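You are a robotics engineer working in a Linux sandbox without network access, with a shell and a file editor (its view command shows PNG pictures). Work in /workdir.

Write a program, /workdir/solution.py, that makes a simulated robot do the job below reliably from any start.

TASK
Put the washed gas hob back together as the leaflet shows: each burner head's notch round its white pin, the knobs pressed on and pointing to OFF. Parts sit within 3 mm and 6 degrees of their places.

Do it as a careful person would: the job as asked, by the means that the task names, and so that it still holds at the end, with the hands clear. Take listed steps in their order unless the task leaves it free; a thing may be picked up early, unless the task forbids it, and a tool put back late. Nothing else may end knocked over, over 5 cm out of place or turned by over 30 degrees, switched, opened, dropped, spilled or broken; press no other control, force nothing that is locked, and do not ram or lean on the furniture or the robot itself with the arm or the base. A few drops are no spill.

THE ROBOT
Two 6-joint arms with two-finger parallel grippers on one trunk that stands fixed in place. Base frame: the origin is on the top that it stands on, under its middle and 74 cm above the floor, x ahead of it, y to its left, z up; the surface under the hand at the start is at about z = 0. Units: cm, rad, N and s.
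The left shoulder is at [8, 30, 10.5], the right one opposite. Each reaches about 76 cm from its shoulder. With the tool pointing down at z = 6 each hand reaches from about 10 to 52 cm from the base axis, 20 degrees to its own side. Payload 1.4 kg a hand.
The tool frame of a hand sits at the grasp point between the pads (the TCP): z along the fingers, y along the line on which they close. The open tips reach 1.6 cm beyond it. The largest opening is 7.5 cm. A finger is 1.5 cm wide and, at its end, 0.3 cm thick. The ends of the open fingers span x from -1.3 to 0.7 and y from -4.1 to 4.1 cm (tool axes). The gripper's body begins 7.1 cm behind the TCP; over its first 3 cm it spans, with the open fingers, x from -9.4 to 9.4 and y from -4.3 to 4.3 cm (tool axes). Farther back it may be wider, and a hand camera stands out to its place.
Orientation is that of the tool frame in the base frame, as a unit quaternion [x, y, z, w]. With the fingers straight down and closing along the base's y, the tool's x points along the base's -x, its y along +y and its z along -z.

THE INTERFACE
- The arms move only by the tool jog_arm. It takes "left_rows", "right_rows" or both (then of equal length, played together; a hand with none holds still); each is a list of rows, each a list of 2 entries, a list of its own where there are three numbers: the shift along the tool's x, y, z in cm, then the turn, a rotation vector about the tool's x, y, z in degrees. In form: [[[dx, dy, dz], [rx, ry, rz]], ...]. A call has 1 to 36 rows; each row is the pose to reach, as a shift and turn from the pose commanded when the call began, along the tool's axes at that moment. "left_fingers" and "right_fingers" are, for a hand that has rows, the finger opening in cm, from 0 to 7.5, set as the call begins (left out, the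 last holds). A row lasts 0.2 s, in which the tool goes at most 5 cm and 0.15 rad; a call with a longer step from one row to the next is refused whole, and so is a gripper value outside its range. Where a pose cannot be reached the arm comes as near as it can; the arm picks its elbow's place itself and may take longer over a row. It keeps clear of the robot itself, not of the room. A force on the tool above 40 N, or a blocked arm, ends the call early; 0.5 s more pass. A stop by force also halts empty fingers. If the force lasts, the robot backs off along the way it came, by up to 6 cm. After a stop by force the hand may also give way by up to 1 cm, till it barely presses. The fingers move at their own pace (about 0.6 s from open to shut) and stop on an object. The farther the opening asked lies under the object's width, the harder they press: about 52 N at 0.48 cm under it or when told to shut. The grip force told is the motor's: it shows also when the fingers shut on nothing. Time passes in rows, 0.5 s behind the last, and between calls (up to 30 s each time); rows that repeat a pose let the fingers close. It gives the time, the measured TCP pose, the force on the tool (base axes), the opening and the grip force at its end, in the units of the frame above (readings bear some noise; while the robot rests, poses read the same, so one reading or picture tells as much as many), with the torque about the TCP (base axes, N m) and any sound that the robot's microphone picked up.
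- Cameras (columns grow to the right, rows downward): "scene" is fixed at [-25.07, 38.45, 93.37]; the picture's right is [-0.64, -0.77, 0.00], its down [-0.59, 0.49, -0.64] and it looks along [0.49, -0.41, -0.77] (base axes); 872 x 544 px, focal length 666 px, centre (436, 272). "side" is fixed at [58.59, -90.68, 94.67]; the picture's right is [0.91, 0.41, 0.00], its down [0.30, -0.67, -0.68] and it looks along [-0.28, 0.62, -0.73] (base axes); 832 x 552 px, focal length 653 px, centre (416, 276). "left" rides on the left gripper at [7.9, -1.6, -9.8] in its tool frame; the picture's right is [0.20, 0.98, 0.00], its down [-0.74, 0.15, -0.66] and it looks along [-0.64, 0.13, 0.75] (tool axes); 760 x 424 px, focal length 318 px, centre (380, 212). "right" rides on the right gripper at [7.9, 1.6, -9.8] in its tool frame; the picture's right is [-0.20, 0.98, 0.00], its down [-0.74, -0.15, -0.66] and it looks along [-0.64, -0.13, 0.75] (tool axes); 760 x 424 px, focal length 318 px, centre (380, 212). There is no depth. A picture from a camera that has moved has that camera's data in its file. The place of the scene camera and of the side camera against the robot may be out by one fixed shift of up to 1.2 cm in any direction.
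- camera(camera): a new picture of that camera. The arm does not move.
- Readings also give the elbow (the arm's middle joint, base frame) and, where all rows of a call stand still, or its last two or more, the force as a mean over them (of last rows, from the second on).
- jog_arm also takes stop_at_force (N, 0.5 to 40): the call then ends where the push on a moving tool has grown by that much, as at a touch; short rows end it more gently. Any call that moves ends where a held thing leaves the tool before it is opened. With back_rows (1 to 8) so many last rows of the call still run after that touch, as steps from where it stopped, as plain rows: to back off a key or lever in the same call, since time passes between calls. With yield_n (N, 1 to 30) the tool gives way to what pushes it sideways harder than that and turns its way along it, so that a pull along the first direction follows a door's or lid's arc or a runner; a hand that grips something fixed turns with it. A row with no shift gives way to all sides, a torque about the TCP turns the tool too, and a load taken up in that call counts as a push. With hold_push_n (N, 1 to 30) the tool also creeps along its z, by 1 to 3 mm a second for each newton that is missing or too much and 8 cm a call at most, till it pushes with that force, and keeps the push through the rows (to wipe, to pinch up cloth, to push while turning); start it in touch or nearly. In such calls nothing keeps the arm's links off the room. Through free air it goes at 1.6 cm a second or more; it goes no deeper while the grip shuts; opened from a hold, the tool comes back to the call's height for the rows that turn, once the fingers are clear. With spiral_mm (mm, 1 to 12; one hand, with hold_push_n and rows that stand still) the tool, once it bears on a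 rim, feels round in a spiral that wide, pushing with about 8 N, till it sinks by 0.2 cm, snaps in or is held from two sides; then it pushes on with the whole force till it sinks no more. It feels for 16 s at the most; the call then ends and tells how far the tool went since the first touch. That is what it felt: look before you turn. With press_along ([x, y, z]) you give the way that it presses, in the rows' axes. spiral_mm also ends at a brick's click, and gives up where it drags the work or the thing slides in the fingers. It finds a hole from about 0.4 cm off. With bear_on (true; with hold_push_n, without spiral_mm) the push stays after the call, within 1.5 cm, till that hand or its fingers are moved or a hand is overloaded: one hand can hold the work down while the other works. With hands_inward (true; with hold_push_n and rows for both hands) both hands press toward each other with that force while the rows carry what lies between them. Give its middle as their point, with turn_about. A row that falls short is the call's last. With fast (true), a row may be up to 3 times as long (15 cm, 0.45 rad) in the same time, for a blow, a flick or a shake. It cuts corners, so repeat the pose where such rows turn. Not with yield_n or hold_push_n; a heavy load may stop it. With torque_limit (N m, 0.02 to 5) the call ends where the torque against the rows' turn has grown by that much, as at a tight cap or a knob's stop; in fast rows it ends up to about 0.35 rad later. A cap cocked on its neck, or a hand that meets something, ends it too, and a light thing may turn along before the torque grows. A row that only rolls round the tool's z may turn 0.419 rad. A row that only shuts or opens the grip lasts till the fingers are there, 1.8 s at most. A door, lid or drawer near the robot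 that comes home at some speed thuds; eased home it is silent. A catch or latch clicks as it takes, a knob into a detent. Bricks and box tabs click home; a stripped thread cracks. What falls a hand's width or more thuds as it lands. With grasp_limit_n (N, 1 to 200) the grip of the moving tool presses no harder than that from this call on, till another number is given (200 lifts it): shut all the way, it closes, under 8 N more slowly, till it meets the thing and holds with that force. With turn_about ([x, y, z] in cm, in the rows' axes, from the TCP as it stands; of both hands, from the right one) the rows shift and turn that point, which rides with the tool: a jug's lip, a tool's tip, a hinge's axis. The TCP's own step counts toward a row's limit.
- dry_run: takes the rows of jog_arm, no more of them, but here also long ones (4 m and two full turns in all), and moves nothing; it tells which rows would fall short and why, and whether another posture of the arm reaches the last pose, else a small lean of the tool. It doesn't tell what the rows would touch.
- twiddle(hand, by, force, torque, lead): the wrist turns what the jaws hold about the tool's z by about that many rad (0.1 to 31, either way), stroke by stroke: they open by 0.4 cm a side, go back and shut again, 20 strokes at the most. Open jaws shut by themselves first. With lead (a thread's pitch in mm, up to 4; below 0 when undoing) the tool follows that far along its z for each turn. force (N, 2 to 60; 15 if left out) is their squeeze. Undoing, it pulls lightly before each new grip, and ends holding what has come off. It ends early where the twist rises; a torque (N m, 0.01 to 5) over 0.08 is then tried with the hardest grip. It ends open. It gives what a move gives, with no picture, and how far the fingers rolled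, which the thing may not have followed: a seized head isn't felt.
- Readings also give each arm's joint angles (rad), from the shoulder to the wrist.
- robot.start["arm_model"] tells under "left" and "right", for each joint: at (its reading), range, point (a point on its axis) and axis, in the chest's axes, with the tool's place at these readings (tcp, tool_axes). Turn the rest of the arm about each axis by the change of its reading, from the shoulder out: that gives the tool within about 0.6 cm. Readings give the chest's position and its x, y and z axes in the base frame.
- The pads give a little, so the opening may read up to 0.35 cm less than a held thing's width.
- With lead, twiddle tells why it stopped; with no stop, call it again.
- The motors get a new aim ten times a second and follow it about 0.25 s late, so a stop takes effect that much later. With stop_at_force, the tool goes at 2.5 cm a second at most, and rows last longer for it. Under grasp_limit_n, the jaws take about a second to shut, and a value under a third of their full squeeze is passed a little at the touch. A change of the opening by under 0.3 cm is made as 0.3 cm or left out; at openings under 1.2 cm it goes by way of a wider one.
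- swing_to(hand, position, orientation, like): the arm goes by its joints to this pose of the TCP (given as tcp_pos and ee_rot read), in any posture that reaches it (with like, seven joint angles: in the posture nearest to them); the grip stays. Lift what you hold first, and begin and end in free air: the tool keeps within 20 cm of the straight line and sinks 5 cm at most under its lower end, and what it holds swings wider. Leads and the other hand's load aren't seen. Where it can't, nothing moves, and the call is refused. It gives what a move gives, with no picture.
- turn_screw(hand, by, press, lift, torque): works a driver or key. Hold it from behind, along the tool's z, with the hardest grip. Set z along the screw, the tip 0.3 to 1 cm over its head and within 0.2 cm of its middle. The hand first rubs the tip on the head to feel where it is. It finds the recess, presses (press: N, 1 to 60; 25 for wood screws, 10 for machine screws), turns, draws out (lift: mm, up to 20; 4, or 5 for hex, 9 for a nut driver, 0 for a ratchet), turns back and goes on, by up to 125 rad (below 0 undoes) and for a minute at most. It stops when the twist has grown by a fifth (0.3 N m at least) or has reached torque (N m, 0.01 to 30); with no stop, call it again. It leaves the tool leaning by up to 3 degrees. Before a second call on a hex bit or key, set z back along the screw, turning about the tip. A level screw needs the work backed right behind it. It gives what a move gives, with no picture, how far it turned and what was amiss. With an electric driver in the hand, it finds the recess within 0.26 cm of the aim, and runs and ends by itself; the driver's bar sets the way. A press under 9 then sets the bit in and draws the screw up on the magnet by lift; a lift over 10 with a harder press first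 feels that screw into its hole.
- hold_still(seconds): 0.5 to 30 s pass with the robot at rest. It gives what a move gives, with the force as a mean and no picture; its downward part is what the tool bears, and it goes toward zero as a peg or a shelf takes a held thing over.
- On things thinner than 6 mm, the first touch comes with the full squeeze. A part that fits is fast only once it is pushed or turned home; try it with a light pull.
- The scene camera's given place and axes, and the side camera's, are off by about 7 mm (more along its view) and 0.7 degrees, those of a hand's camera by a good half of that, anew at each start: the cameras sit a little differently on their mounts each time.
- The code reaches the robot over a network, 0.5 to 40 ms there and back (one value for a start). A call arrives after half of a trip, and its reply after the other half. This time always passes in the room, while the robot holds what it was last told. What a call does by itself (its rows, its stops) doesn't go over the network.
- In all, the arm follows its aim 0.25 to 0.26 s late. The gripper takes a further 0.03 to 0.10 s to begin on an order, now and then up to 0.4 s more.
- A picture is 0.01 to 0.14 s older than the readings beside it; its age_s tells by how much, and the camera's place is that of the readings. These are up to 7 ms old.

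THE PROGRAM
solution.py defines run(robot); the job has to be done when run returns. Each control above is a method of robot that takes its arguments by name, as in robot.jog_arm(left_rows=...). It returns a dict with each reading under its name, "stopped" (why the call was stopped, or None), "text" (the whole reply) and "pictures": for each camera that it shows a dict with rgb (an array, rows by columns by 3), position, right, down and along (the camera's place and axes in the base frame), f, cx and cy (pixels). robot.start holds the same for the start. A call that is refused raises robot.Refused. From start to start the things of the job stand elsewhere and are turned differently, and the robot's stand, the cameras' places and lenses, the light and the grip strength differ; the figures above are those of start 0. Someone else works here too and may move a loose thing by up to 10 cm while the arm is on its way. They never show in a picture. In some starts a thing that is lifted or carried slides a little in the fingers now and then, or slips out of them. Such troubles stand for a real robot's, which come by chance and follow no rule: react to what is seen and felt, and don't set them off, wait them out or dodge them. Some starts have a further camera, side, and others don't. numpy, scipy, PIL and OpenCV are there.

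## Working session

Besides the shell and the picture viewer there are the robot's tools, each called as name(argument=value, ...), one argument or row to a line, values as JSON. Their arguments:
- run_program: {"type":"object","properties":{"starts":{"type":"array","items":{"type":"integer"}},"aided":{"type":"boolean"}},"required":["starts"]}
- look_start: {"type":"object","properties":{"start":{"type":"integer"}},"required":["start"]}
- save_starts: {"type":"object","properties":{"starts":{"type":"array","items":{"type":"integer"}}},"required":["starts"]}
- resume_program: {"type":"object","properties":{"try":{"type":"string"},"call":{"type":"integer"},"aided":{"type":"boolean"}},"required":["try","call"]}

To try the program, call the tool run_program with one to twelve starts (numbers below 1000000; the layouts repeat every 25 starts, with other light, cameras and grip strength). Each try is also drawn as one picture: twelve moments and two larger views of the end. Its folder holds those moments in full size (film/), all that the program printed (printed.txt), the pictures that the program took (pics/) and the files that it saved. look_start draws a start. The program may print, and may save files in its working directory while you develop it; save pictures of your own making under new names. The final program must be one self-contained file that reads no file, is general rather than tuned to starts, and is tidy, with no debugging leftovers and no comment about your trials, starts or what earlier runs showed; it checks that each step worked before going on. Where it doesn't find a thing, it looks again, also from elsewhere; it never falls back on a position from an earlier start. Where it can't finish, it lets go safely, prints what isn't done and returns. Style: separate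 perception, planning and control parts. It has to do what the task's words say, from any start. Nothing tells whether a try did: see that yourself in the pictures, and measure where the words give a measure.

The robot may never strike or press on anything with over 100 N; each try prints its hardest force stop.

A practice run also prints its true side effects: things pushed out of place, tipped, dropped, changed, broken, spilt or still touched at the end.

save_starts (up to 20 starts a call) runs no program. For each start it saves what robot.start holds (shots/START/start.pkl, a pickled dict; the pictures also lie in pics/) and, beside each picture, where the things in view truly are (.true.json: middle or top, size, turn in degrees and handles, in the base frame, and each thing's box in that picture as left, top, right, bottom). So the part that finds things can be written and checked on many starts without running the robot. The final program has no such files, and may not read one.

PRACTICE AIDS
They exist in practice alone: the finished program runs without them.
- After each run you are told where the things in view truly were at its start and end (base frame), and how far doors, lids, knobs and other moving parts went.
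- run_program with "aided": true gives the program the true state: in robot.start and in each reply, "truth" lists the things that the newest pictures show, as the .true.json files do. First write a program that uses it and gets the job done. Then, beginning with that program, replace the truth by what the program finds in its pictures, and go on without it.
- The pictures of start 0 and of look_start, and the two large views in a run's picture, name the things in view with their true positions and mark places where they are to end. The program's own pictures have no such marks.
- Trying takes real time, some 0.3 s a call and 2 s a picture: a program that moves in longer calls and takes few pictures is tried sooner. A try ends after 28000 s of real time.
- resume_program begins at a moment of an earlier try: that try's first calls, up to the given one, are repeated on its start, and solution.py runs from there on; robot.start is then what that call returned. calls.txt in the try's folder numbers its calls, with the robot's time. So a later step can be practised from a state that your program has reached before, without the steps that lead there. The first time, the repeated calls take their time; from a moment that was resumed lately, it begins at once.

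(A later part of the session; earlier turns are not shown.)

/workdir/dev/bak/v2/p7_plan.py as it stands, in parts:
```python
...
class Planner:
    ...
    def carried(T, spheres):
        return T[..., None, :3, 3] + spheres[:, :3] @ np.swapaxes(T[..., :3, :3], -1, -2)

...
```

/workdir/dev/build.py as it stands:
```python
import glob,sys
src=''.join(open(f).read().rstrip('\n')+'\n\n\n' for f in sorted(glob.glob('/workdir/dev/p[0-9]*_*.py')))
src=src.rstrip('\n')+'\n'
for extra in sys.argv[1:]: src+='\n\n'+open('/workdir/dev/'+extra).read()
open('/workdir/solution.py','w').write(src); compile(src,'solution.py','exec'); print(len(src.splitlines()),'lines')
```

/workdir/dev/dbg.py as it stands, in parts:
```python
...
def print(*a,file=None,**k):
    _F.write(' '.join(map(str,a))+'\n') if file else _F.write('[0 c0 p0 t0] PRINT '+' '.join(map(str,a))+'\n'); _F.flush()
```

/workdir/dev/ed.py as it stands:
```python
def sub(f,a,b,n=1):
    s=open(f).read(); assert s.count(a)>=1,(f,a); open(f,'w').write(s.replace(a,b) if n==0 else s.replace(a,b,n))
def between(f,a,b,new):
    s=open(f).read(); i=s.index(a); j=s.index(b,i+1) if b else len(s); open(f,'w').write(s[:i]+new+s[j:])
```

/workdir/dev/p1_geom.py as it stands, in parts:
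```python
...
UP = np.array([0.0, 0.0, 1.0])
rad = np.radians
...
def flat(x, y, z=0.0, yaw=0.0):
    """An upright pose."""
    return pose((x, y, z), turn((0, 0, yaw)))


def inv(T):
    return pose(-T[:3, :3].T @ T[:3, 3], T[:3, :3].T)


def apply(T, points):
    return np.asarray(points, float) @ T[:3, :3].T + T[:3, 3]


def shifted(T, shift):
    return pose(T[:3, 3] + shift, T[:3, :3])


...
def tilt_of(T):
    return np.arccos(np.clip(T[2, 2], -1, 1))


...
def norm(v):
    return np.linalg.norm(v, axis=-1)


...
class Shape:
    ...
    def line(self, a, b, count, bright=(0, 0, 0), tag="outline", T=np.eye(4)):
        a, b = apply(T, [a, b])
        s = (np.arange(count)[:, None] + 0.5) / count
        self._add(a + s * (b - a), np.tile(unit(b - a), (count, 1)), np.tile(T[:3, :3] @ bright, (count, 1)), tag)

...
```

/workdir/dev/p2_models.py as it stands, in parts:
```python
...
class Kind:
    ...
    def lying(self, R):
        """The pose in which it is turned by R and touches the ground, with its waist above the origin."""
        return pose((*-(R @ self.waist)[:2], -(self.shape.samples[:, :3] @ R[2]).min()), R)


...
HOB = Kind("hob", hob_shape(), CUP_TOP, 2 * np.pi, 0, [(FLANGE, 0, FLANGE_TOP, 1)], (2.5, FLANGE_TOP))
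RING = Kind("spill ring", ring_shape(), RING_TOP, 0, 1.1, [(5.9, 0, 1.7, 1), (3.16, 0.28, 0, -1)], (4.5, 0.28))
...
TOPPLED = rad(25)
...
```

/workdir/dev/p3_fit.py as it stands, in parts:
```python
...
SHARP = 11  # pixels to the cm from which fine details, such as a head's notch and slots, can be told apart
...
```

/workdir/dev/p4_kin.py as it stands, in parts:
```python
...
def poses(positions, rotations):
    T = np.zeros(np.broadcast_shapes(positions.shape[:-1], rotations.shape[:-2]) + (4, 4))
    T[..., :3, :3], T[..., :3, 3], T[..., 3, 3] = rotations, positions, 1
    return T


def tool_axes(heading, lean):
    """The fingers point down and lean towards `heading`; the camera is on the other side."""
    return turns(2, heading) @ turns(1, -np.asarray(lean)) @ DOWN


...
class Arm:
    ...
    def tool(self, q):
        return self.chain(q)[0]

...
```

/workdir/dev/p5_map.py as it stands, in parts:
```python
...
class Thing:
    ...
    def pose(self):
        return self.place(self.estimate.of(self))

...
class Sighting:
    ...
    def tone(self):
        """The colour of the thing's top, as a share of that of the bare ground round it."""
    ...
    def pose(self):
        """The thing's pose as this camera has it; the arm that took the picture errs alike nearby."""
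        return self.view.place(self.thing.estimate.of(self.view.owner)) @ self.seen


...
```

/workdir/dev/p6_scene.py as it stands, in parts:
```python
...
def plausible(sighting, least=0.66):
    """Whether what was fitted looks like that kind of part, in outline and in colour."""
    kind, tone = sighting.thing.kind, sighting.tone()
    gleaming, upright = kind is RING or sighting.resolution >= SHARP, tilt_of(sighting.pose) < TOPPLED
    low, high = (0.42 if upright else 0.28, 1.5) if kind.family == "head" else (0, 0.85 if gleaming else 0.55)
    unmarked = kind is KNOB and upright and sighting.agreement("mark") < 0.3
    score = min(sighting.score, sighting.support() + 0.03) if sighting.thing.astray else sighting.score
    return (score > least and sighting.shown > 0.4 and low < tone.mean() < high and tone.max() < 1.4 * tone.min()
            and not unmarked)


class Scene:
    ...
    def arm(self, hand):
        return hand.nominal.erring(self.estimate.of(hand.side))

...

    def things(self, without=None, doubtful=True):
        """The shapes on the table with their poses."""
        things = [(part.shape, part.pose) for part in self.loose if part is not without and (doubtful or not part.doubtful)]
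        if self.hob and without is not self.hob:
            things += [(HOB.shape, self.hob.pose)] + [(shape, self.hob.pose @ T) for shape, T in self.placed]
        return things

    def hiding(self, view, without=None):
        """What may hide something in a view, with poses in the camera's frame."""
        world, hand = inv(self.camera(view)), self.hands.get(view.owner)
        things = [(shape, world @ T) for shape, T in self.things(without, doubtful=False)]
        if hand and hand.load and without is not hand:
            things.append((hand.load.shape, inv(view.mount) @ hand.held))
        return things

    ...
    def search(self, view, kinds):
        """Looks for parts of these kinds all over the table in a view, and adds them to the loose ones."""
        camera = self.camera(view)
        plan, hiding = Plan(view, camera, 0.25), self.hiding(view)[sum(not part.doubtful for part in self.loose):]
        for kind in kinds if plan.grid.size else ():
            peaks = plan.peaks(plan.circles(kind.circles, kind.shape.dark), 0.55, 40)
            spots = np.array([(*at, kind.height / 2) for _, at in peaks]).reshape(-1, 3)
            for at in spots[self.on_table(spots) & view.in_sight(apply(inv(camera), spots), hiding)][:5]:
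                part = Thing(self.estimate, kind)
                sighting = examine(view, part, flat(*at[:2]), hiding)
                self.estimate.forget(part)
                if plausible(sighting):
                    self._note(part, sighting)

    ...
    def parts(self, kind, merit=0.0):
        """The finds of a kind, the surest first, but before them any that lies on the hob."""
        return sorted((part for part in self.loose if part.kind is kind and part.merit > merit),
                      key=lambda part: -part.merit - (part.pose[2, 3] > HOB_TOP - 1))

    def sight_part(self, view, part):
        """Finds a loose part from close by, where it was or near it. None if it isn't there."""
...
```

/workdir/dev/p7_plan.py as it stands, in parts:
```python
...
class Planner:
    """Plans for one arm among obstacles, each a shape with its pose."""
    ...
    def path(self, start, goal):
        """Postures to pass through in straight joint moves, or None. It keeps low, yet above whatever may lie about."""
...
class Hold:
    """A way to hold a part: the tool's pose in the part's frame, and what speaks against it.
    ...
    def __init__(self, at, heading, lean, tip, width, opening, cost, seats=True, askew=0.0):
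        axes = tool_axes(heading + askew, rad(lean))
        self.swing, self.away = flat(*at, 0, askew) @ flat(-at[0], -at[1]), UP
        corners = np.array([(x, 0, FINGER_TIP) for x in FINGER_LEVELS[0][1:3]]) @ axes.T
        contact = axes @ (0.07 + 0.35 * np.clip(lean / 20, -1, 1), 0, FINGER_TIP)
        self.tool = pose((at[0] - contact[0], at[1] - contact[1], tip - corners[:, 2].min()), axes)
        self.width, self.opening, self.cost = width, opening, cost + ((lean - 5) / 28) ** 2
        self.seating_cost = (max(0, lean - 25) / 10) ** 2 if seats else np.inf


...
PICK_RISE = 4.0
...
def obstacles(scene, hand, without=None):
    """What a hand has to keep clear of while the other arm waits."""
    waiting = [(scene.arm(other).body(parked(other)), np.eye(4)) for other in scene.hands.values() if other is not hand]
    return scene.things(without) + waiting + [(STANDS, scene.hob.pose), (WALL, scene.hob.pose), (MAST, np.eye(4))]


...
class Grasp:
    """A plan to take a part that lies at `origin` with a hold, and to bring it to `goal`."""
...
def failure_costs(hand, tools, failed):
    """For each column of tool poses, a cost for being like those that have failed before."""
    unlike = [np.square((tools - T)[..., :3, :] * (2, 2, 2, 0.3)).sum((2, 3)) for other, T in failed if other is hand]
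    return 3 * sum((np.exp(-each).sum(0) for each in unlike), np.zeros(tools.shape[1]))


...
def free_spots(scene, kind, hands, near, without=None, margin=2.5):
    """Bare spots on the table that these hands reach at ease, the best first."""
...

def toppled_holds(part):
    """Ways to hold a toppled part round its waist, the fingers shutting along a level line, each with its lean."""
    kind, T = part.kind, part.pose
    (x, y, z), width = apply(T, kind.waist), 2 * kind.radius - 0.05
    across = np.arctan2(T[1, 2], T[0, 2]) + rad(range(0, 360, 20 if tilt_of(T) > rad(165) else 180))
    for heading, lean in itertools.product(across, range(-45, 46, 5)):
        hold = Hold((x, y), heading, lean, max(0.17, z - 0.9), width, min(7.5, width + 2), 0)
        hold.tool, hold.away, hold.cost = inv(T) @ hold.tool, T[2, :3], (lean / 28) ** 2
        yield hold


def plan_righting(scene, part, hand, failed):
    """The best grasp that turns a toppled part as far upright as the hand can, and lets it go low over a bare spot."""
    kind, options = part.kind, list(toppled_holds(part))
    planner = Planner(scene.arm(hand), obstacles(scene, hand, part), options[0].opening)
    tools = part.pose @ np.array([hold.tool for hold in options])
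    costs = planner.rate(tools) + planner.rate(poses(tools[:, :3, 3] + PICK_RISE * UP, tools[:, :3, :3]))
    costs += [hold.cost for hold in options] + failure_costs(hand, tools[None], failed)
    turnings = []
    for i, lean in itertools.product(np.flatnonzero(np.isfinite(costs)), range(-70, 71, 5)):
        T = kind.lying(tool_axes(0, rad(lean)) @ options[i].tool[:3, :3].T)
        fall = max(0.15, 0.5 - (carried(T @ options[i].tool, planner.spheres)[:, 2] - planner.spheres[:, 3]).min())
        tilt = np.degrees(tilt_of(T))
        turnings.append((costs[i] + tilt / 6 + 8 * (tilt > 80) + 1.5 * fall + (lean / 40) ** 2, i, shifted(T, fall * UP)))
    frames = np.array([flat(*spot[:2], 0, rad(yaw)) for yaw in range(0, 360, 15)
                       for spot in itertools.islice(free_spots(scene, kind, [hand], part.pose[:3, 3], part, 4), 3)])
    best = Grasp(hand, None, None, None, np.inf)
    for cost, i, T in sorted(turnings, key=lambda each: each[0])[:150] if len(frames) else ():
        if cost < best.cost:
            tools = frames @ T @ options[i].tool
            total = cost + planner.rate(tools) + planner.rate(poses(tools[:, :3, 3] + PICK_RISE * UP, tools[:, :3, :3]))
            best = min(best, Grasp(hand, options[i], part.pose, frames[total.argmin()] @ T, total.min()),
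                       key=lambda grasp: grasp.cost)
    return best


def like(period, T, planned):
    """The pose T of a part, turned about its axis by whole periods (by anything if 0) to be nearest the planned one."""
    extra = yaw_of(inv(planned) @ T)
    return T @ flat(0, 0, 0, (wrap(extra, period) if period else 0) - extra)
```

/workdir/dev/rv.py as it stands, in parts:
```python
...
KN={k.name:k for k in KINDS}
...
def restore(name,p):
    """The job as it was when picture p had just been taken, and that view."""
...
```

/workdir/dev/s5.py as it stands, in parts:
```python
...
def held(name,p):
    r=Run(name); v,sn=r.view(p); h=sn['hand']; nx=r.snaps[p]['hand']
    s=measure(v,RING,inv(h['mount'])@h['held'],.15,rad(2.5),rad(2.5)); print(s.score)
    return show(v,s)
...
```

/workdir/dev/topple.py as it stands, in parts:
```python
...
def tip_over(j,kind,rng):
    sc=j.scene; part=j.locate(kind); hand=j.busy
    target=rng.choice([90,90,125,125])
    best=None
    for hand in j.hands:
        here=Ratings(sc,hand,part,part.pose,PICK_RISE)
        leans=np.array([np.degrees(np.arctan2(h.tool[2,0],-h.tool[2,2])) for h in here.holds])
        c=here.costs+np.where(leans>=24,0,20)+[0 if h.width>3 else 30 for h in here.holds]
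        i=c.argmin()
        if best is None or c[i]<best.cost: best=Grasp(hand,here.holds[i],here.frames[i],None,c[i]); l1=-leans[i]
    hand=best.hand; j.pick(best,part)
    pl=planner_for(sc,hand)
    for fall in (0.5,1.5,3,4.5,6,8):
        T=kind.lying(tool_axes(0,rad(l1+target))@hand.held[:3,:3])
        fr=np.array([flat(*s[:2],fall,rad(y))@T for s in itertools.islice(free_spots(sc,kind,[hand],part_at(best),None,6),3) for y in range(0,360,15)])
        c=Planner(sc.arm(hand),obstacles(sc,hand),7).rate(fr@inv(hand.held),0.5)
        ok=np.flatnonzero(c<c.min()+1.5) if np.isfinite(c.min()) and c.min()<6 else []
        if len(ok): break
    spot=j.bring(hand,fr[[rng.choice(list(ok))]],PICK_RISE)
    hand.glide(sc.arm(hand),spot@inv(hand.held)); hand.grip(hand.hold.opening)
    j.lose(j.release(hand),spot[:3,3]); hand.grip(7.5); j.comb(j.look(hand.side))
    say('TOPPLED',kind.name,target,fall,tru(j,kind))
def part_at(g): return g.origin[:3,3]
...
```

```bash
cd /workdir/dev; cat > /tmp/e.py <<'E'
from ed import *
between('p7_plan.py','def toppled_holds(part):','def like(period','''def toppled_holds(part):
    """Ways to hold a toppled part round its waist, with the fingers shutting along a level line."""
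    kind, T = part.kind, part.pose
    (x, y, z), width = apply(T, kind.waist), 2 * kind.radius - 0.05
    across = np.arctan2(T[1, 2], T[0, 2]) + rad(range(0, 360, 20 if tilt_of(T) > rad(165) else 180))
    for heading, lean in itertools.product(across, range(-45, 46, 5)):
        hold = Hold((x, y), heading, lean, max(0.17, z - 0.9), width, min(7.5, width + 2), 0)
        hold.tool, hold.away, hold.cost = inv(T) @ hold.tool, T[2, :3], (lean / 28) ** 2
        yield hold


def turnings(kind, hold, spheres):
    """The poses over the table to which a held part can be turned by leaning the hand, each with its cost."""
    for lean in range(-70, 71, 5):
        T = kind.lying(tool_axes(hold.heading, rad(lean)) @ hold.tool[:3, :3].T)
        fall = max(0.15, 0.5 - (carried(T @ hold.tool, spheres)[:, 2] - spheres[:, 3]).min())
        tilt = np.degrees(tilt_of(T))
        yield hold.cost + tilt / 6 + 8 * (tilt > 80) + 1.5 * fall + (lean / 40) ** 2, shifted(T, fall * UP)


def plan_righting(scene, part, hand, failed):
    """The best grasp that turns a toppled part as far upright as the hand can, and lets it go low over a bare spot.

    Where it may well fall back, it is left to face so that the next try gets farther.
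    """
    kind, options, best = part.kind, list(toppled_holds(part)), Grasp(hand, None, None, None, np.inf)
    planner = Planner(scene.arm(hand), obstacles(scene, hand, part), options[0].opening)
    spots = list(itertools.islice(free_spots(scene, kind, [hand], part.pose[:3, 3], part, 4), 3))
    frames = np.array([flat(*spot[:2], 0, rad(yaw)) for spot in spots for yaw in range(0, 360, 15)])
    tools, ways = np.array([hold.tool for hold in options]), [list(turnings(kind, hold, planner.spheres)) for hold in options]

    def rate(T):
        return planner.rate(T) + planner.rate(poses(T[..., :3, 3] + PICK_RISE * UP, T[..., :3, :3]))

    takes = rate(part.pose @ tools) + failure_costs(hand, part.pose @ tools[None], failed)
    if not spots or np.isinf(takes.min()):
        return best
    again = rate(frames[:, None] @ kind.lying(part.pose[:3, :3]) @ tools) + [min(way[0] for way in each) for each in ways]
    choices = [(take + cost, hold, T) for take, hold, each in zip(takes, options, ways) for cost, T in each]
    for cost, hold, T in sorted(choices, key=lambda choice: choice[0])[:150]:
        if cost < best.cost:
            total = cost + rate(frames @ T @ hold.tool) + (again.min(1) if tilt_of(T) > rad(45) else 0)
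            if total.min() < best.cost:
                best = Grasp(hand, hold, part.pose, frames[total.argmin()] @ T, total.min())
    return best


''')
sub('p7_plan.py',"self.swing, self.away = flat(*at, 0, askew) @ flat(-at[0], -at[1]), UP","self.heading, self.swing, self.away = heading, flat(*at, 0, askew) @ flat(-at[0], -at[1]), UP")
between('p6_scene.py','    def things(self','    def hiding(','''    def assembly(self):
        """The shapes of the hob and of what is in place on it, with their poses."""
        return [(shape, self.hob.pose @ T) for shape, T in [(HOB.shape, np.eye(4)), *self.placed]] if self.hob else []

    def things(self, without=None, doubtful=True):
        """The shapes on the table with their poses."""
        things = [(part.shape, part.pose) for part in self.loose if part is not without and (doubtful or not part.doubtful)]
        return things + ([] if without is self.hob else self.assembly())

''')
sub('p6_scene.py','self.hiding(view)[sum(not part.doubtful for part in self.loose):]','[(shape, inv(camera) @ T) for shape, T in self.assembly()]')
E
./py /tmp/e.py
cat > s25.py <<'E'
from rv import *
import re
# replays every first close look of some batches
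for d in sorted(sum((glob.glob(f'/workdir/runs/{b}_*') for b in sys.argv[1].split(',')),[])):
    name=os.path.basename(d); out=''
    for l in open(d+'/trace.txt'):
        m=re.match(r'\[\d+ c\d+ p(\d+).*?\]\s+watch (.*) sc (\S+) n .* dbt (\S+) \((\S+) (\S+)',l)
        if not m: continue
        kind=KN[m[2]]; j,v=restore(name,int(m[1])); sc=j.scene; at=np.array([m[5],m[6]],float)
        part=min(sc.parts(kind),key=lambda q:norm(q.pose[:2,3]-at))
        if part.examined: continue
        s=sc.sight_part(v,part)
        if s is None or s.score<float(m[3])-0.03 or norm(s.pose[:2,3]-at)>0.2: print(name,m[1],kind.name,m[3],s and (s.score,s.pose[:3,3],at))
        else: out+=' %s%.2f'%(kind.family[0],s.tone().mean())
    print(name,out,flush=True)
E
time ./py s25.py 020
```

```text
020_start12  r0.16 r0.27 h0.66 h0.49 c0.33 c0.24 s0.16 s0.15 k0.11 k0.14
020_start13  r0.33 r0.20 h1.04 h0.55 h0.73 c0.21 c0.31 c0.32 c0.23 c0.25 s0.18 s0.13 k0.15 k0.09 k0.12
020_start16  r0.26 r0.15 r0.20 h0.66 h0.50 h0.57 c0.33 c0.29 s0.15 s0.12 s0.13 k0.12 k0.25
020_start17  r0.14 r0.21 h0.76 h0.61 c0.22 c0.40 s0.13 s0.14 s0.15 s0.14 k0.12 k0.14
020_start18  r0.22 r0.22 h0.96 h1.00 c0.23 c0.34 s0.20 s0.11 s0.19 k0.20 k0.25
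020_start19 51 small burner head 0.70 None
020_start19 53 small burner head 0.68 None
020_start19 75 small burner head 0.63 None
020_start19 84 small burner head 0.76 (np.float64(0.7219881926757838), array([ -3.96, -48.3 ,   0.39]), array([ -3.95, -48.31]))
020_start19 88 small burner head 0.74 (np.float64(0.7221126159743472), array([-35.84,  21.31,   0.04]), array([-35.59,  21.29]))
020_start19 90 small burner head 0.62 None
020_start19 91 small burner head 0.65 None
020_start19 92 small burner head 0.67 None
020_start19 93 small burner head 0.65 None
020_start19 94 small burner head 0.67 None
020_start19 95 small burner head 0.68 None
020_start19 96 small burner head 0.67 None
020_start19 97 small burner head 0.68 (np.float64(0.6089599444883625), array([-48.17,  30.53,  12.69]), array([-44.51,  31.56]))
020_start19 98 small burner head 0.66 None
020_start19  r0.18 r0.18 h0.62 h0.70 h0.55
020_start20  r0.23 r0.18 h0.94 h0.65 c0.33 c0.34 s0.15 s0.13 k0.12 k0.15 k0.17
020_start22  r0.13 r0.21 h1.03 h0.57 c0.34 c0.37 s0.13 s0.18 k0.16 k0.19
real	2m35.365s
user	2m32.637s
sys	0m1.618s
```

```bash
cd /workdir/dev; cat > /tmp/e.py <<'E'
from ed import *
between('p6_scene.py','    gleaming, upright =','    unmarked =','''    sharp, upright = sighting.resolution >= SHARP, tilt_of(sighting.pose) < TOPPLED
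    if kind.family == "head":
        low, high = 0.42 if upright and not sharp else 0.28, 1.5
    else:
        low, high = 0, 0.85 if sharp or kind is RING else 0.55
''')
sub('topple.py',"target=rng.choice([90,90,125,125])","target=rng.choice([90,110,125,140])")
sub('topple.py',"""        if len(ok): break
""","""        if len(ok): break
        if fall==8 and target>90: target=90; fall=4.5; T=kind.lying(tool_axes(0,rad(l1+target))@hand.held[:3,:3]); fr=np.array([flat(*s[:2],fall,rad(y))@T for s in itertools.islice(free_spots(sc,kind,[hand],part_at(best),None,6),3) for y in range(0,360,15)]); c=Planner(sc.arm(hand),obstacles(sc,hand),7).rate(fr@inv(hand.held),0.5); ok=np.flatnonzero(np.isfinite(c)&(c<c.min()+1.5))
""")
sub('topple.py',"(0.5,1.5,3,4.5,6,8)","(0.5,1.5,3,4.5,6,7,8)")
E
./py /tmp/e.py; python3 build.py dbg.py topple.py
```

```text
2558 lines
```

run_program(
  starts=[1,5,7,11,25,14],
  aided=true,
)

```text
start 1: the program ran to its end; ended at 596 s after 307 calls; force stops 0; side effects: none; picture: runs/022_start1/film.png
truly, at the start (base frame, cm): spill ring middle [41.2, 8.0, 0.9], turned -107.0 degrees; large burner head middle [8.7, -15.9, 1.3], turned 83.0 degrees; large burner cap middle [10.7, -55.3, 0.8], turned 161.0 degrees; pan support middle [41.8, 28.3, 3.1], turned -71.0 degrees; spill ring middle [56.6, -51.1, 0.9], turned 100.0 degrees; small burner head middle [17.8, -39.1, 1.3], turned 136.0 degrees; small burner cap middle [26.8, 18.0, 0.8], turned -150.0 degrees; pan support middle [38.0, -68.3, 3.1], turned 13.0 degrees; hob knob middle [17.6, -17.3, 1.5], turned 34.0 degrees; hob knob middle [22.5, -28.2, 1.5], turned 120.0 degrees; new spray plate middle [39.5, 50.5, 0.8], turned -90.0 degrees; limescaled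 spray plate middle [28.5, 50.5, 0.8], turned -90.0 degrees; bearing ring middle [28.5, -81.0, 0.5], turned -90.0 degrees; bearing ring middle [28.5, -88.5, 0.5], turned -90.0 degrees; thumb nut middle [36.5, -85.0, 0.9], turned -90.0 degrees; spray head leaflet middle [56.4, 65.5, 13.3], turned -90.0 degrees
truly, at the end (base frame, cm): spill ring middle [41.2, 8.0, 0.9], turned -107.0 degrees; large burner head middle [17.3, 1.9, 1.3], turned 169.0 degrees; large burner cap middle [25.5, 9.3, 0.8], turned 143.0 degrees; pan support middle [41.8, 28.3, 3.1], turned -71.0 degrees; spill ring middle [56.6, -51.1, 0.9], turned 100.0 degrees; small burner head middle [26.1, -53.7, 1.3], turned -138.0 degrees; small burner cap middle [22.8, 12.4, 2.3], turned -92.0 degrees; pan support middle [38.0, -68.3, 3.1], turned 13.0 degrees; hob knob middle [17.6, -17.3, 1.5], turned 34.0 degrees; hob knob middle [19.7, -58.5, 1.5], turned -126.0 degrees; clamping knob middle [18.5, 51.5, 0.9], turned -90.0 degrees; limescaled spray plate middle [28.5, 50.5, 0.8], turned -90.0 degrees; new spray plate middle [39.5, 50.5, 0.8], turned -90.0 degrees; spray guard middle [18.5, 79.0, 1.3], turned -90.0 degrees

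start 5: the program ran to its end; ended at 1315 s after 506 calls; force stops 0; side effects: none; picture: runs/022_start5/film.png
truly, at the start (base frame, cm): spill ring middle [46.7, -0.1, 0.9], turned -98.0 degrees; large burner head middle [20.4, -7.2, 1.3], turned 137.0 degrees; large burner cap middle [6.0, -57.6, 0.8], turned 98.0 degrees; pan support middle [48.1, 18.2, 3.1], turned -174.0 degrees; spill ring middle [32.2, -57.8, 0.9], turned -74.0 degrees; small burner head middle [19.3, -39.5, 1.3], turned -58.0 degrees; small burner cap middle [19.2, 8.8, 0.8], turned 12.0 degrees; pan support middle [53.1, -71.6, 3.1], turned 40.0 degrees; hob knob middle [27.9, 19.7, 1.5], turned -74.0 degrees; hob knob middle [14.4, -63.0, 1.5], turned 151.0 degrees; new spray plate middle [39.5, 45.5, 0.8], turned -90.0 degrees; limescaled spray plate middle [28.5, 45.5, 0.8], turned -90.0 degrees; spray head leaflet middle [56.4, 60.5, 13.3], turned -90.0 degrees; bearing ring middle [28.5, -86.0, 0.5], turned -90.0 degrees; thumb nut middle [36.5, -90.0, 0.9], turned -90.0 degrees; bearing ring middle [28.5, -93.5, 0.5], turned -90.0 degrees
truly, at the end (base frame, cm): spill ring middle [46.7, -0.1, 0.9], turned -98.0 degrees; large burner head middle [31.6, 2.6, 1.3], turned -137.0 degrees; large burner cap middle [13.8, -11.8, 2.9], turned -60.0 degrees; pan support middle [48.1, 18.2, 3.1], turned -174.0 degrees; spill ring middle [32.2, -57.8, 0.9], turned -74.0 degrees; small burner head middle [19.3, -52.6, 2.2], turned 97.0 degrees; small burner cap middle [19.9, 1.6, 0.8], turned 162.0 degrees; pan support middle [53.1, -71.6, 3.1], turned 40.0 degrees; hob knob middle [18.1, 20.4, 1.3], turned -46.0 degrees; hob knob middle [14.3, -62.8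, 1.5], turned 152.0 degrees; clamping knob middle [18.5, 46.5, 0.9], turned -90.0 degrees; limescaled spray plate middle [28.5, 45.5, 0.8], turned -90.0 degrees; new spray plate middle [39.5, 45.5, 0.8], turned -90.0 degrees; bearing ring middle [28.5, -86.0, 0.5], turned -90.0 degrees; end plug middle [44.1, -85.7, 1.0], turned -65.0 degrees; thumb nut middle [36.5, -90.0, 0.9], turned -90.0 degrees

start 7: the program ran to its end; ended at 1024 s after 416 calls; force stops 1, the hardest at 40 N; side effects: none; picture: runs/022_start7/film.png
truly, at the start (base frame, cm): spill ring middle [36.7, 2.9, 0.9], turned 83.0 degrees; large burner head middle [22.7, -16.3, 1.3], turned -167.0 degrees; large burner cap middle [24.3, -51.8, 0.8], turned 157.0 degrees; pan support middle [32.6, 21.5, 3.1], turned -3.0 degrees; spill ring middle [40.8, -52.9, 0.9], turned -92.0 degrees; small burner head middle [1.6, -51.4, 1.3], turned 61.0 degrees; small burner cap middle [22.7, -4.7, 0.8], turned -75.0 degrees; pan support middle [30.5, -72.2, 3.1], turned 6.0 degrees; hob knob middle [6.5, 14.4, 1.5], turned 32.0 degrees; hob knob middle [24.2, -33.6, 1.5], turned -15.0 degrees; new spray plate middle [39.5, 45.5, 0.8], turned -90.0 degrees; limescaled spray plate middle [28.5, 45.5, 0.8], turned -90.0 degrees; hob leaflet middle [63.4, -28.3, 13.3], turned -86.0 degrees; clamping knob middle [18.5, 46.5, 0.9], turned -90.0 degrees; spray head leaflet middle [56.4, 60.5, 13.3], turned -90.0 degrees
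truly, at the end (base frame, cm): spill ring middle [36.7, 2.9, 0.9], turned 83.0 degrees; large burner head middle [47.4, 21.6, 1.3], turned -47.0 degrees; large burner cap middle [20.3, -55.5, 0.8], turned -154.0 degrees; pan support middle [32.6, 21.5, 3.1], turned -3.0 degrees; spill ring middle [40.8, -52.9, 0.9], turned -92.0 degrees; small burner head middle [14.1, -51.0, 1.3], turned -60.0 degrees; small burner cap middle [20.2, 8.6, 0.8], turned -143.0 degrees; pan support middle [30.5, -72.2, 3.1], turned 6.0 degrees; hob knob middle [6.5, 14.4, 1.5], turned 32.0 degrees; hob knob middle [12.8, -8.5, 1.7], turned 51.0 degrees; clamping knob middle [18.5, 46.5, 0.9], turned -90.0 degrees; limescaled spray plate middle [28.5, 45.5, 0.8], turned -90.0 degrees; new spray plate middle [39.5, 45.5, 0.8], turned -90.0 degrees; spray guard middle [18.5, 74.0, 1.3], turned -90.0 degrees; scrap tray middle [36.0, 74.0, 1.3], turned -90.0 degrees

start 11: the program ran to its end; ended at 282 s after 157 calls; force stops 0; side effects: hob head large is still touched; picture: runs/022_start11/film.png
truly, at the start (base frame, cm): spill ring middle [42.8, 65.3, 0.9], turned 168.0 degrees; large burner head middle [27.7, 68.7, 1.3], turned -45.0 degrees; large burner cap middle [22.6, 35.5, 0.8], turned 119.0 degrees; pan support middle [38.2, 85.7, 3.1], turned -66.0 degrees; spill ring middle [36.9, 11.5, 0.9], turned -163.0 degrees; small burner head middle [16.6, 21.1, 1.3], turned 45.0 degrees; small burner cap middle [19.0, 69.0, 0.8], turned -98.0 degrees; pan support middle [37.5, -9.2, 3.1], turned -90.0 degrees; hob knob middle [18.9, 44.9, 1.5], turned -47.0 degrees; hob knob middle [16.6, 54.7, 1.5], turned -167.0 degrees; end plug middle [44.1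, -27.8, 1.0], turned -115.0 degrees; thumb nut middle [36.5, -25.0, 0.9], turned -90.0 degrees; end plug middle [44.1, -20.7, 1.0], turned -65.0 degrees; bearing ring middle [28.5, -28.5, 0.5], turned -90.0 degrees; bearing ring middle [28.5, -21.0, 0.5], turned -90.0 degrees; hob leaflet middle [64.3, 37.5, 13.3], turned -89.0 degrees
truly, at the end (base frame, cm): spill ring middle [42.8, 65.3, 0.9], turned 168.0 degrees; large burner head middle [27.7, 68.7, 4.4], turned -44.0 degrees; large burner cap middle [16.4, -0.6, 0.8], turned 20.0 degrees; pan support middle [38.2, 85.7, 3.1], turned -66.0 degrees; spill ring middle [36.9, 11.5, 0.9], turned -163.0 degrees; small burner head middle [13.3, 8.7, 1.3], turned 164.0 degrees; small burner cap middle [19.0, 69.0, 0.8], turned -98.0 degrees; pan support middle [37.5, -9.2, 3.1], turned -90.0 degrees; hob knob middle [18.9, 44.9, 1.5], turned -47.0 degrees; hob knob middle [16.6, 54.7, 1.5], turned -167.0 degrees; bearing ring middle [28.5, -28.5, 0.5], turned -90.0 degrees; wash arm middle [27.0, -55.0, 1.2], turned -90.0 degrees; bearing ring middle [28.5, -21.0, 0.5], turned -90.0 degrees; thumb nut middle [36.5, -25.0, 0.9], turned -90.0 degrees; end plug middle [44.1, -27.8, 1.0], turned -115.0 degrees; end plug middle [44.1, -20.7, 1.0], turned -65.0 degrees

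start 25: the program ran to its end; ended at 408 s after 234 calls; force stops 0; side effects: none; picture: runs/022_start25/film.png
truly, at the start (base frame, cm): spill ring middle [34.0, 8.6, 0.9], turned -135.0 degrees; large burner head middle [21.4, -14.4, 1.3], turned 97.0 degrees; large burner cap middle [20.4, -22.9, 0.8], turned 177.0 degrees; pan support middle [56.7, 24.8, 3.1], turned 157.0 degrees; spill ring middle [37.2, -48.7, 0.9], turned -81.0 degrees; small burner head middle [18.8, -31.1, 1.3], turned -55.0 degrees; small burner cap middle [19.1, 19.8, 0.8], turned -8.0 degrees; pan support middle [15.1, -63.2, 3.1], turned 94.0 degrees; hob knob middle [48.7, 4.4, 1.5], turned 179.0 degrees; new spray plate middle [39.5, 50.5, 0.8], turned -90.0 degrees; hob leaflet middle [63.8, -23.9, 13.3], turned -92.0 degrees; limescaled spray plate middle [28.5, 50.5, 0.8], turned -90.0 degrees; clamping knob middle [18.5, 51.5, 0.9], turned -90.0 degrees; spray head leaflet middle [56.4, 65.5, 13.3], turned -90.0 degrees
truly, at the end (base frame, cm): spill ring middle [34.0, 8.6, 0.9], turned -135.0 degrees; large burner head middle [9.7, 11.2, 1.3], turned 132.0 degrees; large burner cap middle [35.3, 25.9, 0.8], turned 169.0 degrees; pan support middle [56.7, 24.8, 3.1], turned 157.0 degrees; spill ring middle [37.2, -48.7, 0.9], turned -81.0 degrees; small burner head middle [12.1, -5.9, 1.3], turned 116.0 degrees; small burner cap middle [19.5, 12.1, 0.8], turned -17.0 degrees; pan support middle [15.1, -63.2, 3.1], turned 94.0 degrees; hob knob middle [43.2, 30.4, 1.5], turned -168.0 degrees; hob knob middle [14.9, -38.9, 1.5], turned 134.0 degrees; clamping knob middle [18.5, 51.5, 0.9], turned -90.0 degrees; limescaled spray plate middle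 [28.5, 50.5, 0.8], turned -90.0 degrees; new spray plate middle [39.5, 50.5, 0.8], turned -90.0 degrees

start 14: the program ran to its end; ended at 464 s after 249 calls; force stops 0; side effects: hob cap large is still touched; picture: runs/022_start14/film.png
truly, at the start (base frame, cm): spill ring middle [37.3, 3.9, 0.9], turned -103.0 degrees; large burner head middle [7.9, -15.1, 1.3], turned -43.0 degrees; large burner cap middle [7.9, -45.4, 0.8], turned -29.0 degrees; pan support middle [41.5, 23.2, 3.1], turned 80.0 degrees; spill ring middle [51.2, -58.5, 0.9], turned 55.0 degrees; small burner head middle [16.4, -30.4, 1.3], turned -140.0 degrees; small burner cap middle [15.0, -5.6, 0.8], turned 37.0 degrees; pan support middle [26.8, -73.2, 3.1], turned -172.0 degrees; hob knob middle [17.2, -20.6, 1.5], turned 167.0 degrees; hob knob middle [18.7, -60.5, 1.5], turned -55.0 degrees; hob leaflet middle [58.4, -25.9, 13.3], turned -88.0 degrees; new spray plate middle [34.5, 45.5, 0.8], turned -90.0 degrees; limescaled spray plate middle [23.5, 45.5, 0.8], turned -90.0 degrees; spray head leaflet middle [51.4, 60.5, 13.3], turned -90.0 degrees; clamping knob middle [13.5, 46.5, 0.9], turned -90.0 degrees
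truly, at the end (base frame, cm): spill ring middle [37.3, 3.9, 0.9], turned -103.0 degrees; large burner head middle [26.0, 29.5, 1.3], turned -142.0 degrees; large burner cap middle [7.9, -45.2, 4.5], turned -29.0 degrees; pan support middle [41.5, 23.2, 3.1], turned 80.0 degrees; spill ring middle [51.2, -58.5, 0.9], turned 55.0 degrees; small burner head middle [14.2, -53.9, 1.3], turned 110.0 degrees; small burner cap middle [18.6, 7.9, 0.8], turned -17.0 degrees; pan support middle [26.8, -73.2, 3.1], turned -172.0 degrees; hob knob middle [38.5, -51.4, 1.5], turned -84.0 degrees; hob knob middle [12.6, -63.6, 1.5], turned -42.0 degrees; clamping knob middle [13.5, 46.5, 0.9], turned -90.0 degrees; limescaled spray plate middle [23.5, 45.5, 0.8], turned -90.0 degrees; new spray plate middle [34.5, 45.5, 0.8], turned -90.0 degrees; spray guard middle [13.5, 74.0, 1.3], turned -90.0 degrees; scrap tray middle [31.0, 74.0, 1.3], turned -90.0 degrees; spray head leaflet middle [51.4, 60.5, 13.3], turned -90.0 degrees
```

```bash
cd /workdir/dev; for s in 1 5 7 11 25 14; do echo == $s; W=170 ./tr 022_start$s 'TOPPLED|LOCATED|RESULT|righting.*leans|MISHAP|STOPPED|Error|SOUND' 1 42 | sed 's/^\[[0-9]* c[0-9]* /[/; s/burner //g'; done
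```

```text
== 1
[p16 t77] TOPPLED small head 90 4.5 [([22.5, -48.6, 1.3], 180)]
[p18 t93] LOCATED small head [ 22.35 -48.67   2.49] tilt 180 [([22.5, -48.6, 1.3], 180)]
[p18 t93]   righting right 40.5 leans 45 -60 final 75 z 4.0
[p23 t175] LOCATED small head [ 24.13 -56.41   0.38] tilt 36 [([25.0, -55.8, 1.4], 36)]
[p23 t175]   righting right 1.2 leans -10 25 final 1 z 0.2
[p29 t227] LOCATED small head [ 25.92 -54.     0.02] tilt 0 [([26.1, -53.7, 1.3], 0)]
[p29 t227] RESULT small head 2 [([26.1, -53.7, 1.3], 0)]
[p34 t285] TOPPLED knob 90 4.5 [([17.6, -17.3, 1.5], 0), ([30.2, -46.5, 1.6], 99)]
[p36 t305] LOCATED knob [ 28.87 -46.76   1.84] tilt 99 [([17.6, -17.3, 1.5], 0), ([30.2, -46.5, 1.6], 99)]
[p36 t305]   righting right 9.1 leans -15 45 final 39 z 1.3
[p41 t342] LOCATED knob [ 19.64 -58.61  -0.01] tilt 0 [([17.6, -17.3, 1.5], 0), ([19.7, -58.5, 1.5], 0)]
[p42 t350] LOCATED knob [ 17.83 -17.36  -0.  ] tilt 0 [([17.6, -17.3, 1.5], 0), ([19.7, -58.5, 1.5], 0)]
[p42 t350] RESULT knob 2 [([17.6, -17.3, 1.5], 0), ([19.7, -58.5, 1.5], 0)]
[p47 t390] TOPPLED large head 90 4.5 [([17.3, 1.9, 1.3], 0)]
[p49 t399] LOCATED large head [17.88  1.91 -0.01] tilt 0 [([17.3, 1.9, 1.3], 0)]
[p49 t399] RESULT large head 0 [([17.3, 1.9, 1.3], 0)]
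[p58 t471] TOPPLED small cap 90 4.5 [([22.8, 12.1, 2.3], 90)]
[p60 t481] LOCATED small cap [38.11 -8.89  7.8 ] tilt 1 [([22.8, 12.1, 2.3], 90)]
[p60 t481] RESULT small cap 0 [([22.8, 12.1, 2.3], 90)]
[p66 t532] TOPPLED large cap 90 4.5 [([25.8, 21.2, 2.9], 90)]
[p68 t546] LOCATED large cap [25.44 20.15  2.65] tilt 90 [([25.8, 21.2, 2.9], 90)]
[p68 t546]   righting left 6.7 leans -25 45 final 20 z 0.7
[p68 t546]   righting right 23.6 leans 30 50 final 70 z 2.7
[p74 t591] LOCATED large cap [25.78  9.07 -0.24] tilt 0 [([25.5, 9.3, 0.8], 180)]
[p74 t591] RESULT large cap 1 [([25.5, 9.3, 0.8], 180)]
== 5
[p26 t128] TOPPLED small cap 90 4.5 [([34.9, 9.0, 2.3], 90)]
[p28 t138] LOCATED small cap [36.06  8.98  2.03] tilt 90 [([34.9, 9.0, 2.3], 90)]
[p28 t138]   righting left 4.7 leans 45 -45 final 0 z 0.3
[p28 t138]   righting right 5.0 leans 45 -45 final 0 z 0.3
[p34 t166] LOCATED small cap [20.23  1.67 -0.2 ] tilt 0 [([19.9, 1.6, 0.8], 180)]
[p34 t166] RESULT small cap 1 [([19.9, 1.6, 0.8], 180)]
[p39 t202] TOPPLED knob 90 4.5 [([19.4, 18.6, 1.3], 126), ([14.4, -63.0, 1.5], 0)]
[p44 t273] LOCATED knob [ 41.6  -16.83   7.12] tilt 150 [([19.4, 18.6, 1.3], 126), ([14.4, -63.0, 1.5], 0)]
[p44 t273]   righting right 45.6 leans 0 70 final 80 z 7.6
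[p46 t288] MISHAP in watch the knob isn't where it was
[p51 t353] LOCATED knob [ 40.6  -17.69   9.09] tilt 175 [([19.4, 18.6, 1.3], 126), ([14.4, -63.0, 1.5], 0)]
[p51 t353]   righting left 41.0 leans 45 -55 final 79 z 3.2
[p51 t353]   righting right 41.9 leans -45 55 final 79 z 3.6
[p52 t374] MISHAP in watch the knob isn't where it was
[p58 t455] LOCATED knob [ 41.91 -17.17   7.02] tilt 149 [([19.4, 18.6, 1.3], 126), ([14.4, -63.0, 1.5], 0)]
[p58 t455]   righting right 48.2 leans 0 70 final 79 z 7.6
[p60 t469] MISHAP in watch the knob isn't where it was
[p66 t536] LOCATED knob [ 36.92 -19.36  10.52] tilt 100 [([19.4, 18.6, 1.3], 126), ([14.4, -63.0, 1.5], 0)]
[p66 t536]   righting right 16.2 leans 5 60 final 45 z 4.8
[p67 t543] MISHAP in watch the knob isn't where it was
[p73 t617] LOCATED knob [ 37.   -18.38  10.48] tilt 107 [([19.4, 18.6, 1.3], 126), ([14.4, -63.0, 1.5], 0)]
[p73 t617]   righting right 22.9 leans 5 70 final 42 z 7.2
[p74 t623] MISHAP in watch the knob isn't where it was
[p80 t694] LOCATED knob [ 41.22 -15.86   7.25] tilt 123 [([19.4, 18.6, 1.3], 126), ([14.4, -63.0, 1.5], 0)]
[p80 t694]   righting left 45.6 leans 40 45 final 118 z 2.9
[p80 t694]   righting right 29.5 leans -0 45 final 78 z 1.9
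[p81 t701] MISHAP in watch the knob isn't where it was
[p81 t715] RESULT knob 5 [([19.4, 18.6, 1.3], 126), ([14.4, -63.0, 1.5], 0)]
[p87 t760] TOPPLED large head 90 4.5 [([21.9, 16.9, 2.8], 90)]
[p89 t785] LOCATED large head [23.21 17.89  2.92] tilt 90 [([21.9, 16.9, 2.8], 90)]
[p89 t785]   righting left 4.7 leans -40 45 final 5 z 0.3
[p89 t785]   righting right 5.3 leans 45 -40 final 5 z 0.3
[p96 t857] LOCATED large head [31.96  2.58  0.  ] tilt 0 [([31.6, 2.6, 1.3], 0)]
[p96 t857] RESULT large head 1 [([31.6, 2.6, 1.3], 0)]
[p102 t920] TOPPLED large cap 90 4.5 [([13.8, -11.8, 2.9], 90)]
[p104 t931] MISHAP in watch the large cap isn't where it was
[p105 t934] MISHAP in watch the large cap isn't where it was
[p106 t938] MISHAP in watch the large cap isn't where it was
[p107 t941] MISHAP in watch the large cap isn't where it was
[p108 t946] LOCATED large cap [ 41.85 -16.65   4.79] tilt 1 [([13.8, -11.8, 2.9], 90)]
[p108 t946] RESULT large cap 4 [([13.8, -11.8, 2.9], 90)]
[p114 t989] TOPPLED small head 90 4.5 [([18.8, -65.1, 1.3], 180)]
== 7
[p16 t78] TOPPLED small cap 90 4.5 [([22.2, 0.6, 0.8], 180)]
[p18 t86] LOCATED small cap [21.63  0.67  1.36] tilt 179 [([22.2, 0.6, 0.8], 180)]
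[p18 t86]   righting left 40.9 leans 45 -55 final 79 z 3.3
[p18 t86]   righting right 41.9 leans -45 55 final 80 z 3.7
[p26 t147] LOCATED small cap [19.93  8.5  -0.04] tilt 0 [([20.2, 8.6, 0.8], 0)]
[p26 t147] RESULT small cap 1 [([20.2, 8.6, 0.8], 0)]
[p31 t192] TOPPLED small head 90 4.5 [([16.0, -61.5, 1.4], 36)]
[p32 t200] MISHAP in watch the small head isn't where it was
[p34 t226] MISHAP in watch the small head isn't where it was
[p35 t242] LOCATED small head [ 15.78 -62.39   0.41] tilt 37 [([16.0, -61.5, 1.4], 36)]
[p35 t242]   righting right 1.2 leans 10 -25 final 2 z 0.2
[p40 t315] LOCATED small head [ 13.83 -51.03   0.  ] tilt 0 [([14.1, -51.0, 1.3], 0)]
[p40 t315] RESULT small head 3 [([14.1, -51.0, 1.3], 0)]
[p46 t381] TOPPLED large head 110 7 [([10.7, -4.3, 1.3], 180)]
[p49 t431] MISHAP in watch the large head isn't where it was
[p50 t461] MISHAP in watch the large head isn't where it was
[p55 t535] LOCATED large head [10.52 -4.42  2.41] tilt 178 [([10.7, -4.3, 1.3], 180)]
[p55 t535]   righting left 41.4 leans 40 -60 final 80 z 4.2
[p55 t535]   righting right 39.0 leans 45 -60 final 77 z 4.1
[p56 t552] MISHAP in watch the large head isn't where it was
[p57 t570] MISHAP in watch the large head isn't where it was
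[p60 t604] LOCATED large head [10.5   3.16  2.42] tilt 179 [([10.7, 3.2, 1.3], 180)]
[p60 t604]   righting left 39.5 leans 45 -55 final 80 z 3.1
[p60 t604]   righting right 39.2 leans 45 -55 final 80 z 3.1
[p65 t664] LOCATED large head [7.63 6.19 2.4 ] tilt 178 [([7.9, 6.3, 1.3], 180)]
[p65 t664]   righting left 40.4 leans 45 -55 final 78 z 3.0
[p65 t664]   righting right 42.6 leans 40 -65 final 75 z 5.2
[p70 t731] RESULT large head 5 [([47.4, 21.6, 1.3], 0)]
[p76 t800] TOPPLED knob 90 4.5 [([6.5, 14.4, 1.5], 0), ([10.8, -8.0, 1.8], 87)]
[p78 t823] LOCATED knob [ 9.6  -7.04  1.8 ] tilt 86 [([6.5, 14.4, 1.5], 0), ([10.8, -8.0, 1.8], 87)]
[p78 t823]   righting left 9.7 leans -5 45 final 36 z 1.2
[p78 t823]   righting right 5.5 leans -45 40 final 1 z 0.5
[p82 t855] LOCATED knob [ 9.54 -7.03  1.52] tilt 86 [([6.5, 14.4, 1.5], 0), ([10.3, -8.4, 1.7], 93)]
[p82 t855]   righting left 9.1 leans -10 45 final 31 z 1.1
[p82 t855]   righting right 6.4 leans 45 -35 final 6 z 0.5
[p84 t869] MISHAP in watch the knob isn't where it was
[p86 t893] LOCATED knob [ 6.42 14.42  0.01] tilt 0 [([6.5, 14.4, 1.5], 0), ([10.3, -8.4, 1.7], 93)]
[p86 t893] RESULT knob 2 [([6.5, 14.4, 1.5], 0), ([10.3, -8.4, 1.7], 93)]
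[p92 t946] TOPPLED large cap 110 8 [([14.3, -15.8, 0.8], 180)]
[p94 t954] LOCATED large cap [ 13.97 -15.98   1.28] tilt 179 [([14.3, -15.8, 0.8], 180)]
[p94 t954]   righting left 43.5 leans 45 -55 final 79 z 3.3
[p94 t954]   righting right 41.8 leans -40 60 final 80 z 5.0
== 11
[p17 t78] TOPPLED large cap 90 4.5 [([19.8, 8.5, 2.9], 90)]
[p19 t89] LOCATED large cap [21.2   8.65  2.95] tilt 90 [([19.8, 8.5, 2.9], 90)]
[p19 t89]   righting left 4.8 leans 45 -45 final 0 z 0.3
[p19 t89]   righting right 6.0 leans 40 -45 final 5 z 0.4
[p24 t123] LOCATED large cap [16.87 -0.21  0.05] tilt 0 [([16.4, -0.6, 0.8], 0)]
[p24 t123] RESULT large cap 1 [([16.4, -0.6, 0.8], 0)]
[p30 t165] TOPPLED small head 90 4.5 [([19.9, 10.8, 2.2], 90)]
[p32 t194] LOCATED small head [20.46  9.97  2.24] tilt 90 [([19.9, 10.8, 2.2], 90)]
[p32 t194]   righting left 5.0 leans 45 -45 final 0 z 0.2
[p32 t194]   righting right 13.8 leans 5 55 final 40 z 2.6
[p37 t243] LOCATED small head [13.79  9.05  0.02] tilt 0 [([13.3, 8.7, 1.3], 0)]
[p37 t243] RESULT small head 1 [([13.3, 8.7, 1.3], 0)]
ValueError: matmul: Input operand 1 has a mismatch in its core dimension 0, with gufunc signature (n?,k),(k,m?)->(n?,m?) (size 4 is different from 0)
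ValueError: matmul: Input operand 1 has a mismatch in its core dimension 0, with gufunc signature (n?,k),(k,m?)->(n?,m?) (size 4 is different from 0)
== 25
[p21 t105] TOPPLED large head 90 4.5 [([9.7, 11.2, 1.3], 0)]
[p23 t124] LOCATED large head [ 9.86 10.91 -0.02] tilt 0 [([9.7, 11.2, 1.3], 0)]
[p23 t124] RESULT large head 0 [([9.7, 11.2, 1.3], 0)]
[p30 t174] NOT TOPPLED knob Cannot choose from an empty sequence
[p37 t246] TOPPLED small head 90 4.5 [([12.1, -5.9, 1.3], 0)]
[p38 t252] LOCATED small head [12.49 -5.98 -0.02] tilt 0 [([12.1, -5.9, 1.3], 0)]
[p38 t252] RESULT small head 0 [([12.1, -5.9, 1.3], 0)]
[p43 t294] NOT TOPPLED small cap the small cap can't be put there as it is held
[p50 t357] TOPPLED large cap 90 4.5 [([28.8, 24.4, 2.9], 90)]
[p52 t371] LOCATED large cap [30.28 24.58  2.78] tilt 90 [([28.8, 24.4, 2.9], 90)]
[p52 t371]   righting left 5.0 leans 40 -45 final 5 z 0.4
[p52 t371]   righting right 7.7 leans 45 -35 final 10 z 0.4
[p57 t405] LOCATED large cap [36.03 25.52 -0.  ] tilt 0 [([35.3, 25.9, 0.8], 0)]
[p57 t405] RESULT large cap 1 [([35.3, 25.9, 0.8], 0)]
== 14
[p20 t91] NOT TOPPLED small head Cannot choose from an empty sequence
[p31 t180] TOPPLED small cap 90 3 [([18.6, 7.9, 0.8], 0)]
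[p32 t184] LOCATED small cap [18.62  7.88 -0.01] tilt 0 [([18.6, 7.9, 0.8], 0)]
[p32 t184] RESULT small cap 0 [([18.6, 7.9, 0.8], 0)]
[p37 t232] TOPPLED knob 90 4.5 [([34.9, -53.8, 1.8], 87), ([18.7, -60.5, 1.5], 0)]
[p39 t253] LOCATED knob [ 36.19 -53.78   1.6 ] tilt 87 [([34.9, -53.8, 1.8], 87), ([18.7, -60.5, 1.5], 0)]
[p39 t253]   righting right 5.1 leans 40 -45 final 2 z 0.6
[p44 t293] LOCATED knob [ 18.47 -60.57  -0.01] tilt 0 [([38.5, -51.4, 1.5], 0), ([18.7, -60.5, 1.5], 0)]
[p45 t302] LOCATED knob [ 38.32 -51.23   0.01] tilt 0 [([38.5, -51.4, 1.5], 0), ([12.6, -63.6, 1.5], 0)]
[p45 t302] RESULT knob 2 [([38.5, -51.4, 1.5], 0), ([12.6, -63.6, 1.5], 0)]
[p51 t350] TOPPLED large head 110 8 [([20.8, 18.6, 1.3], 180)]
[p53 t366] LOCATED large head [20.67 18.43  2.62] tilt 177 [([20.8, 18.6, 1.3], 180)]
[p53 t366]   righting left 37.0 leans 45 -55 final 77 z 3.0
[p53 t366]   righting right 39.9 leans -45 60 final 77 z 4.6
[p58 t430] LOCATED large head [25.8  29.34  0.02] tilt 0 [([26.0, 29.5, 1.3], 0)]
[p58 t430] RESULT large head 1 [([26.0, 29.5, 1.3], 0)]
ValueError: matmul: Input operand 1 has a mismatch in its core dimension 0, with gufunc signature (n?,k),(k,m?)->(n?,m?) (size 4 is different from 0)
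ValueError: matmul: Input operand 1 has a mismatch in its core dimension 0, with gufunc signature (n?,k),(k,m?)->(n?,m?) (size 4 is different from 0)
```

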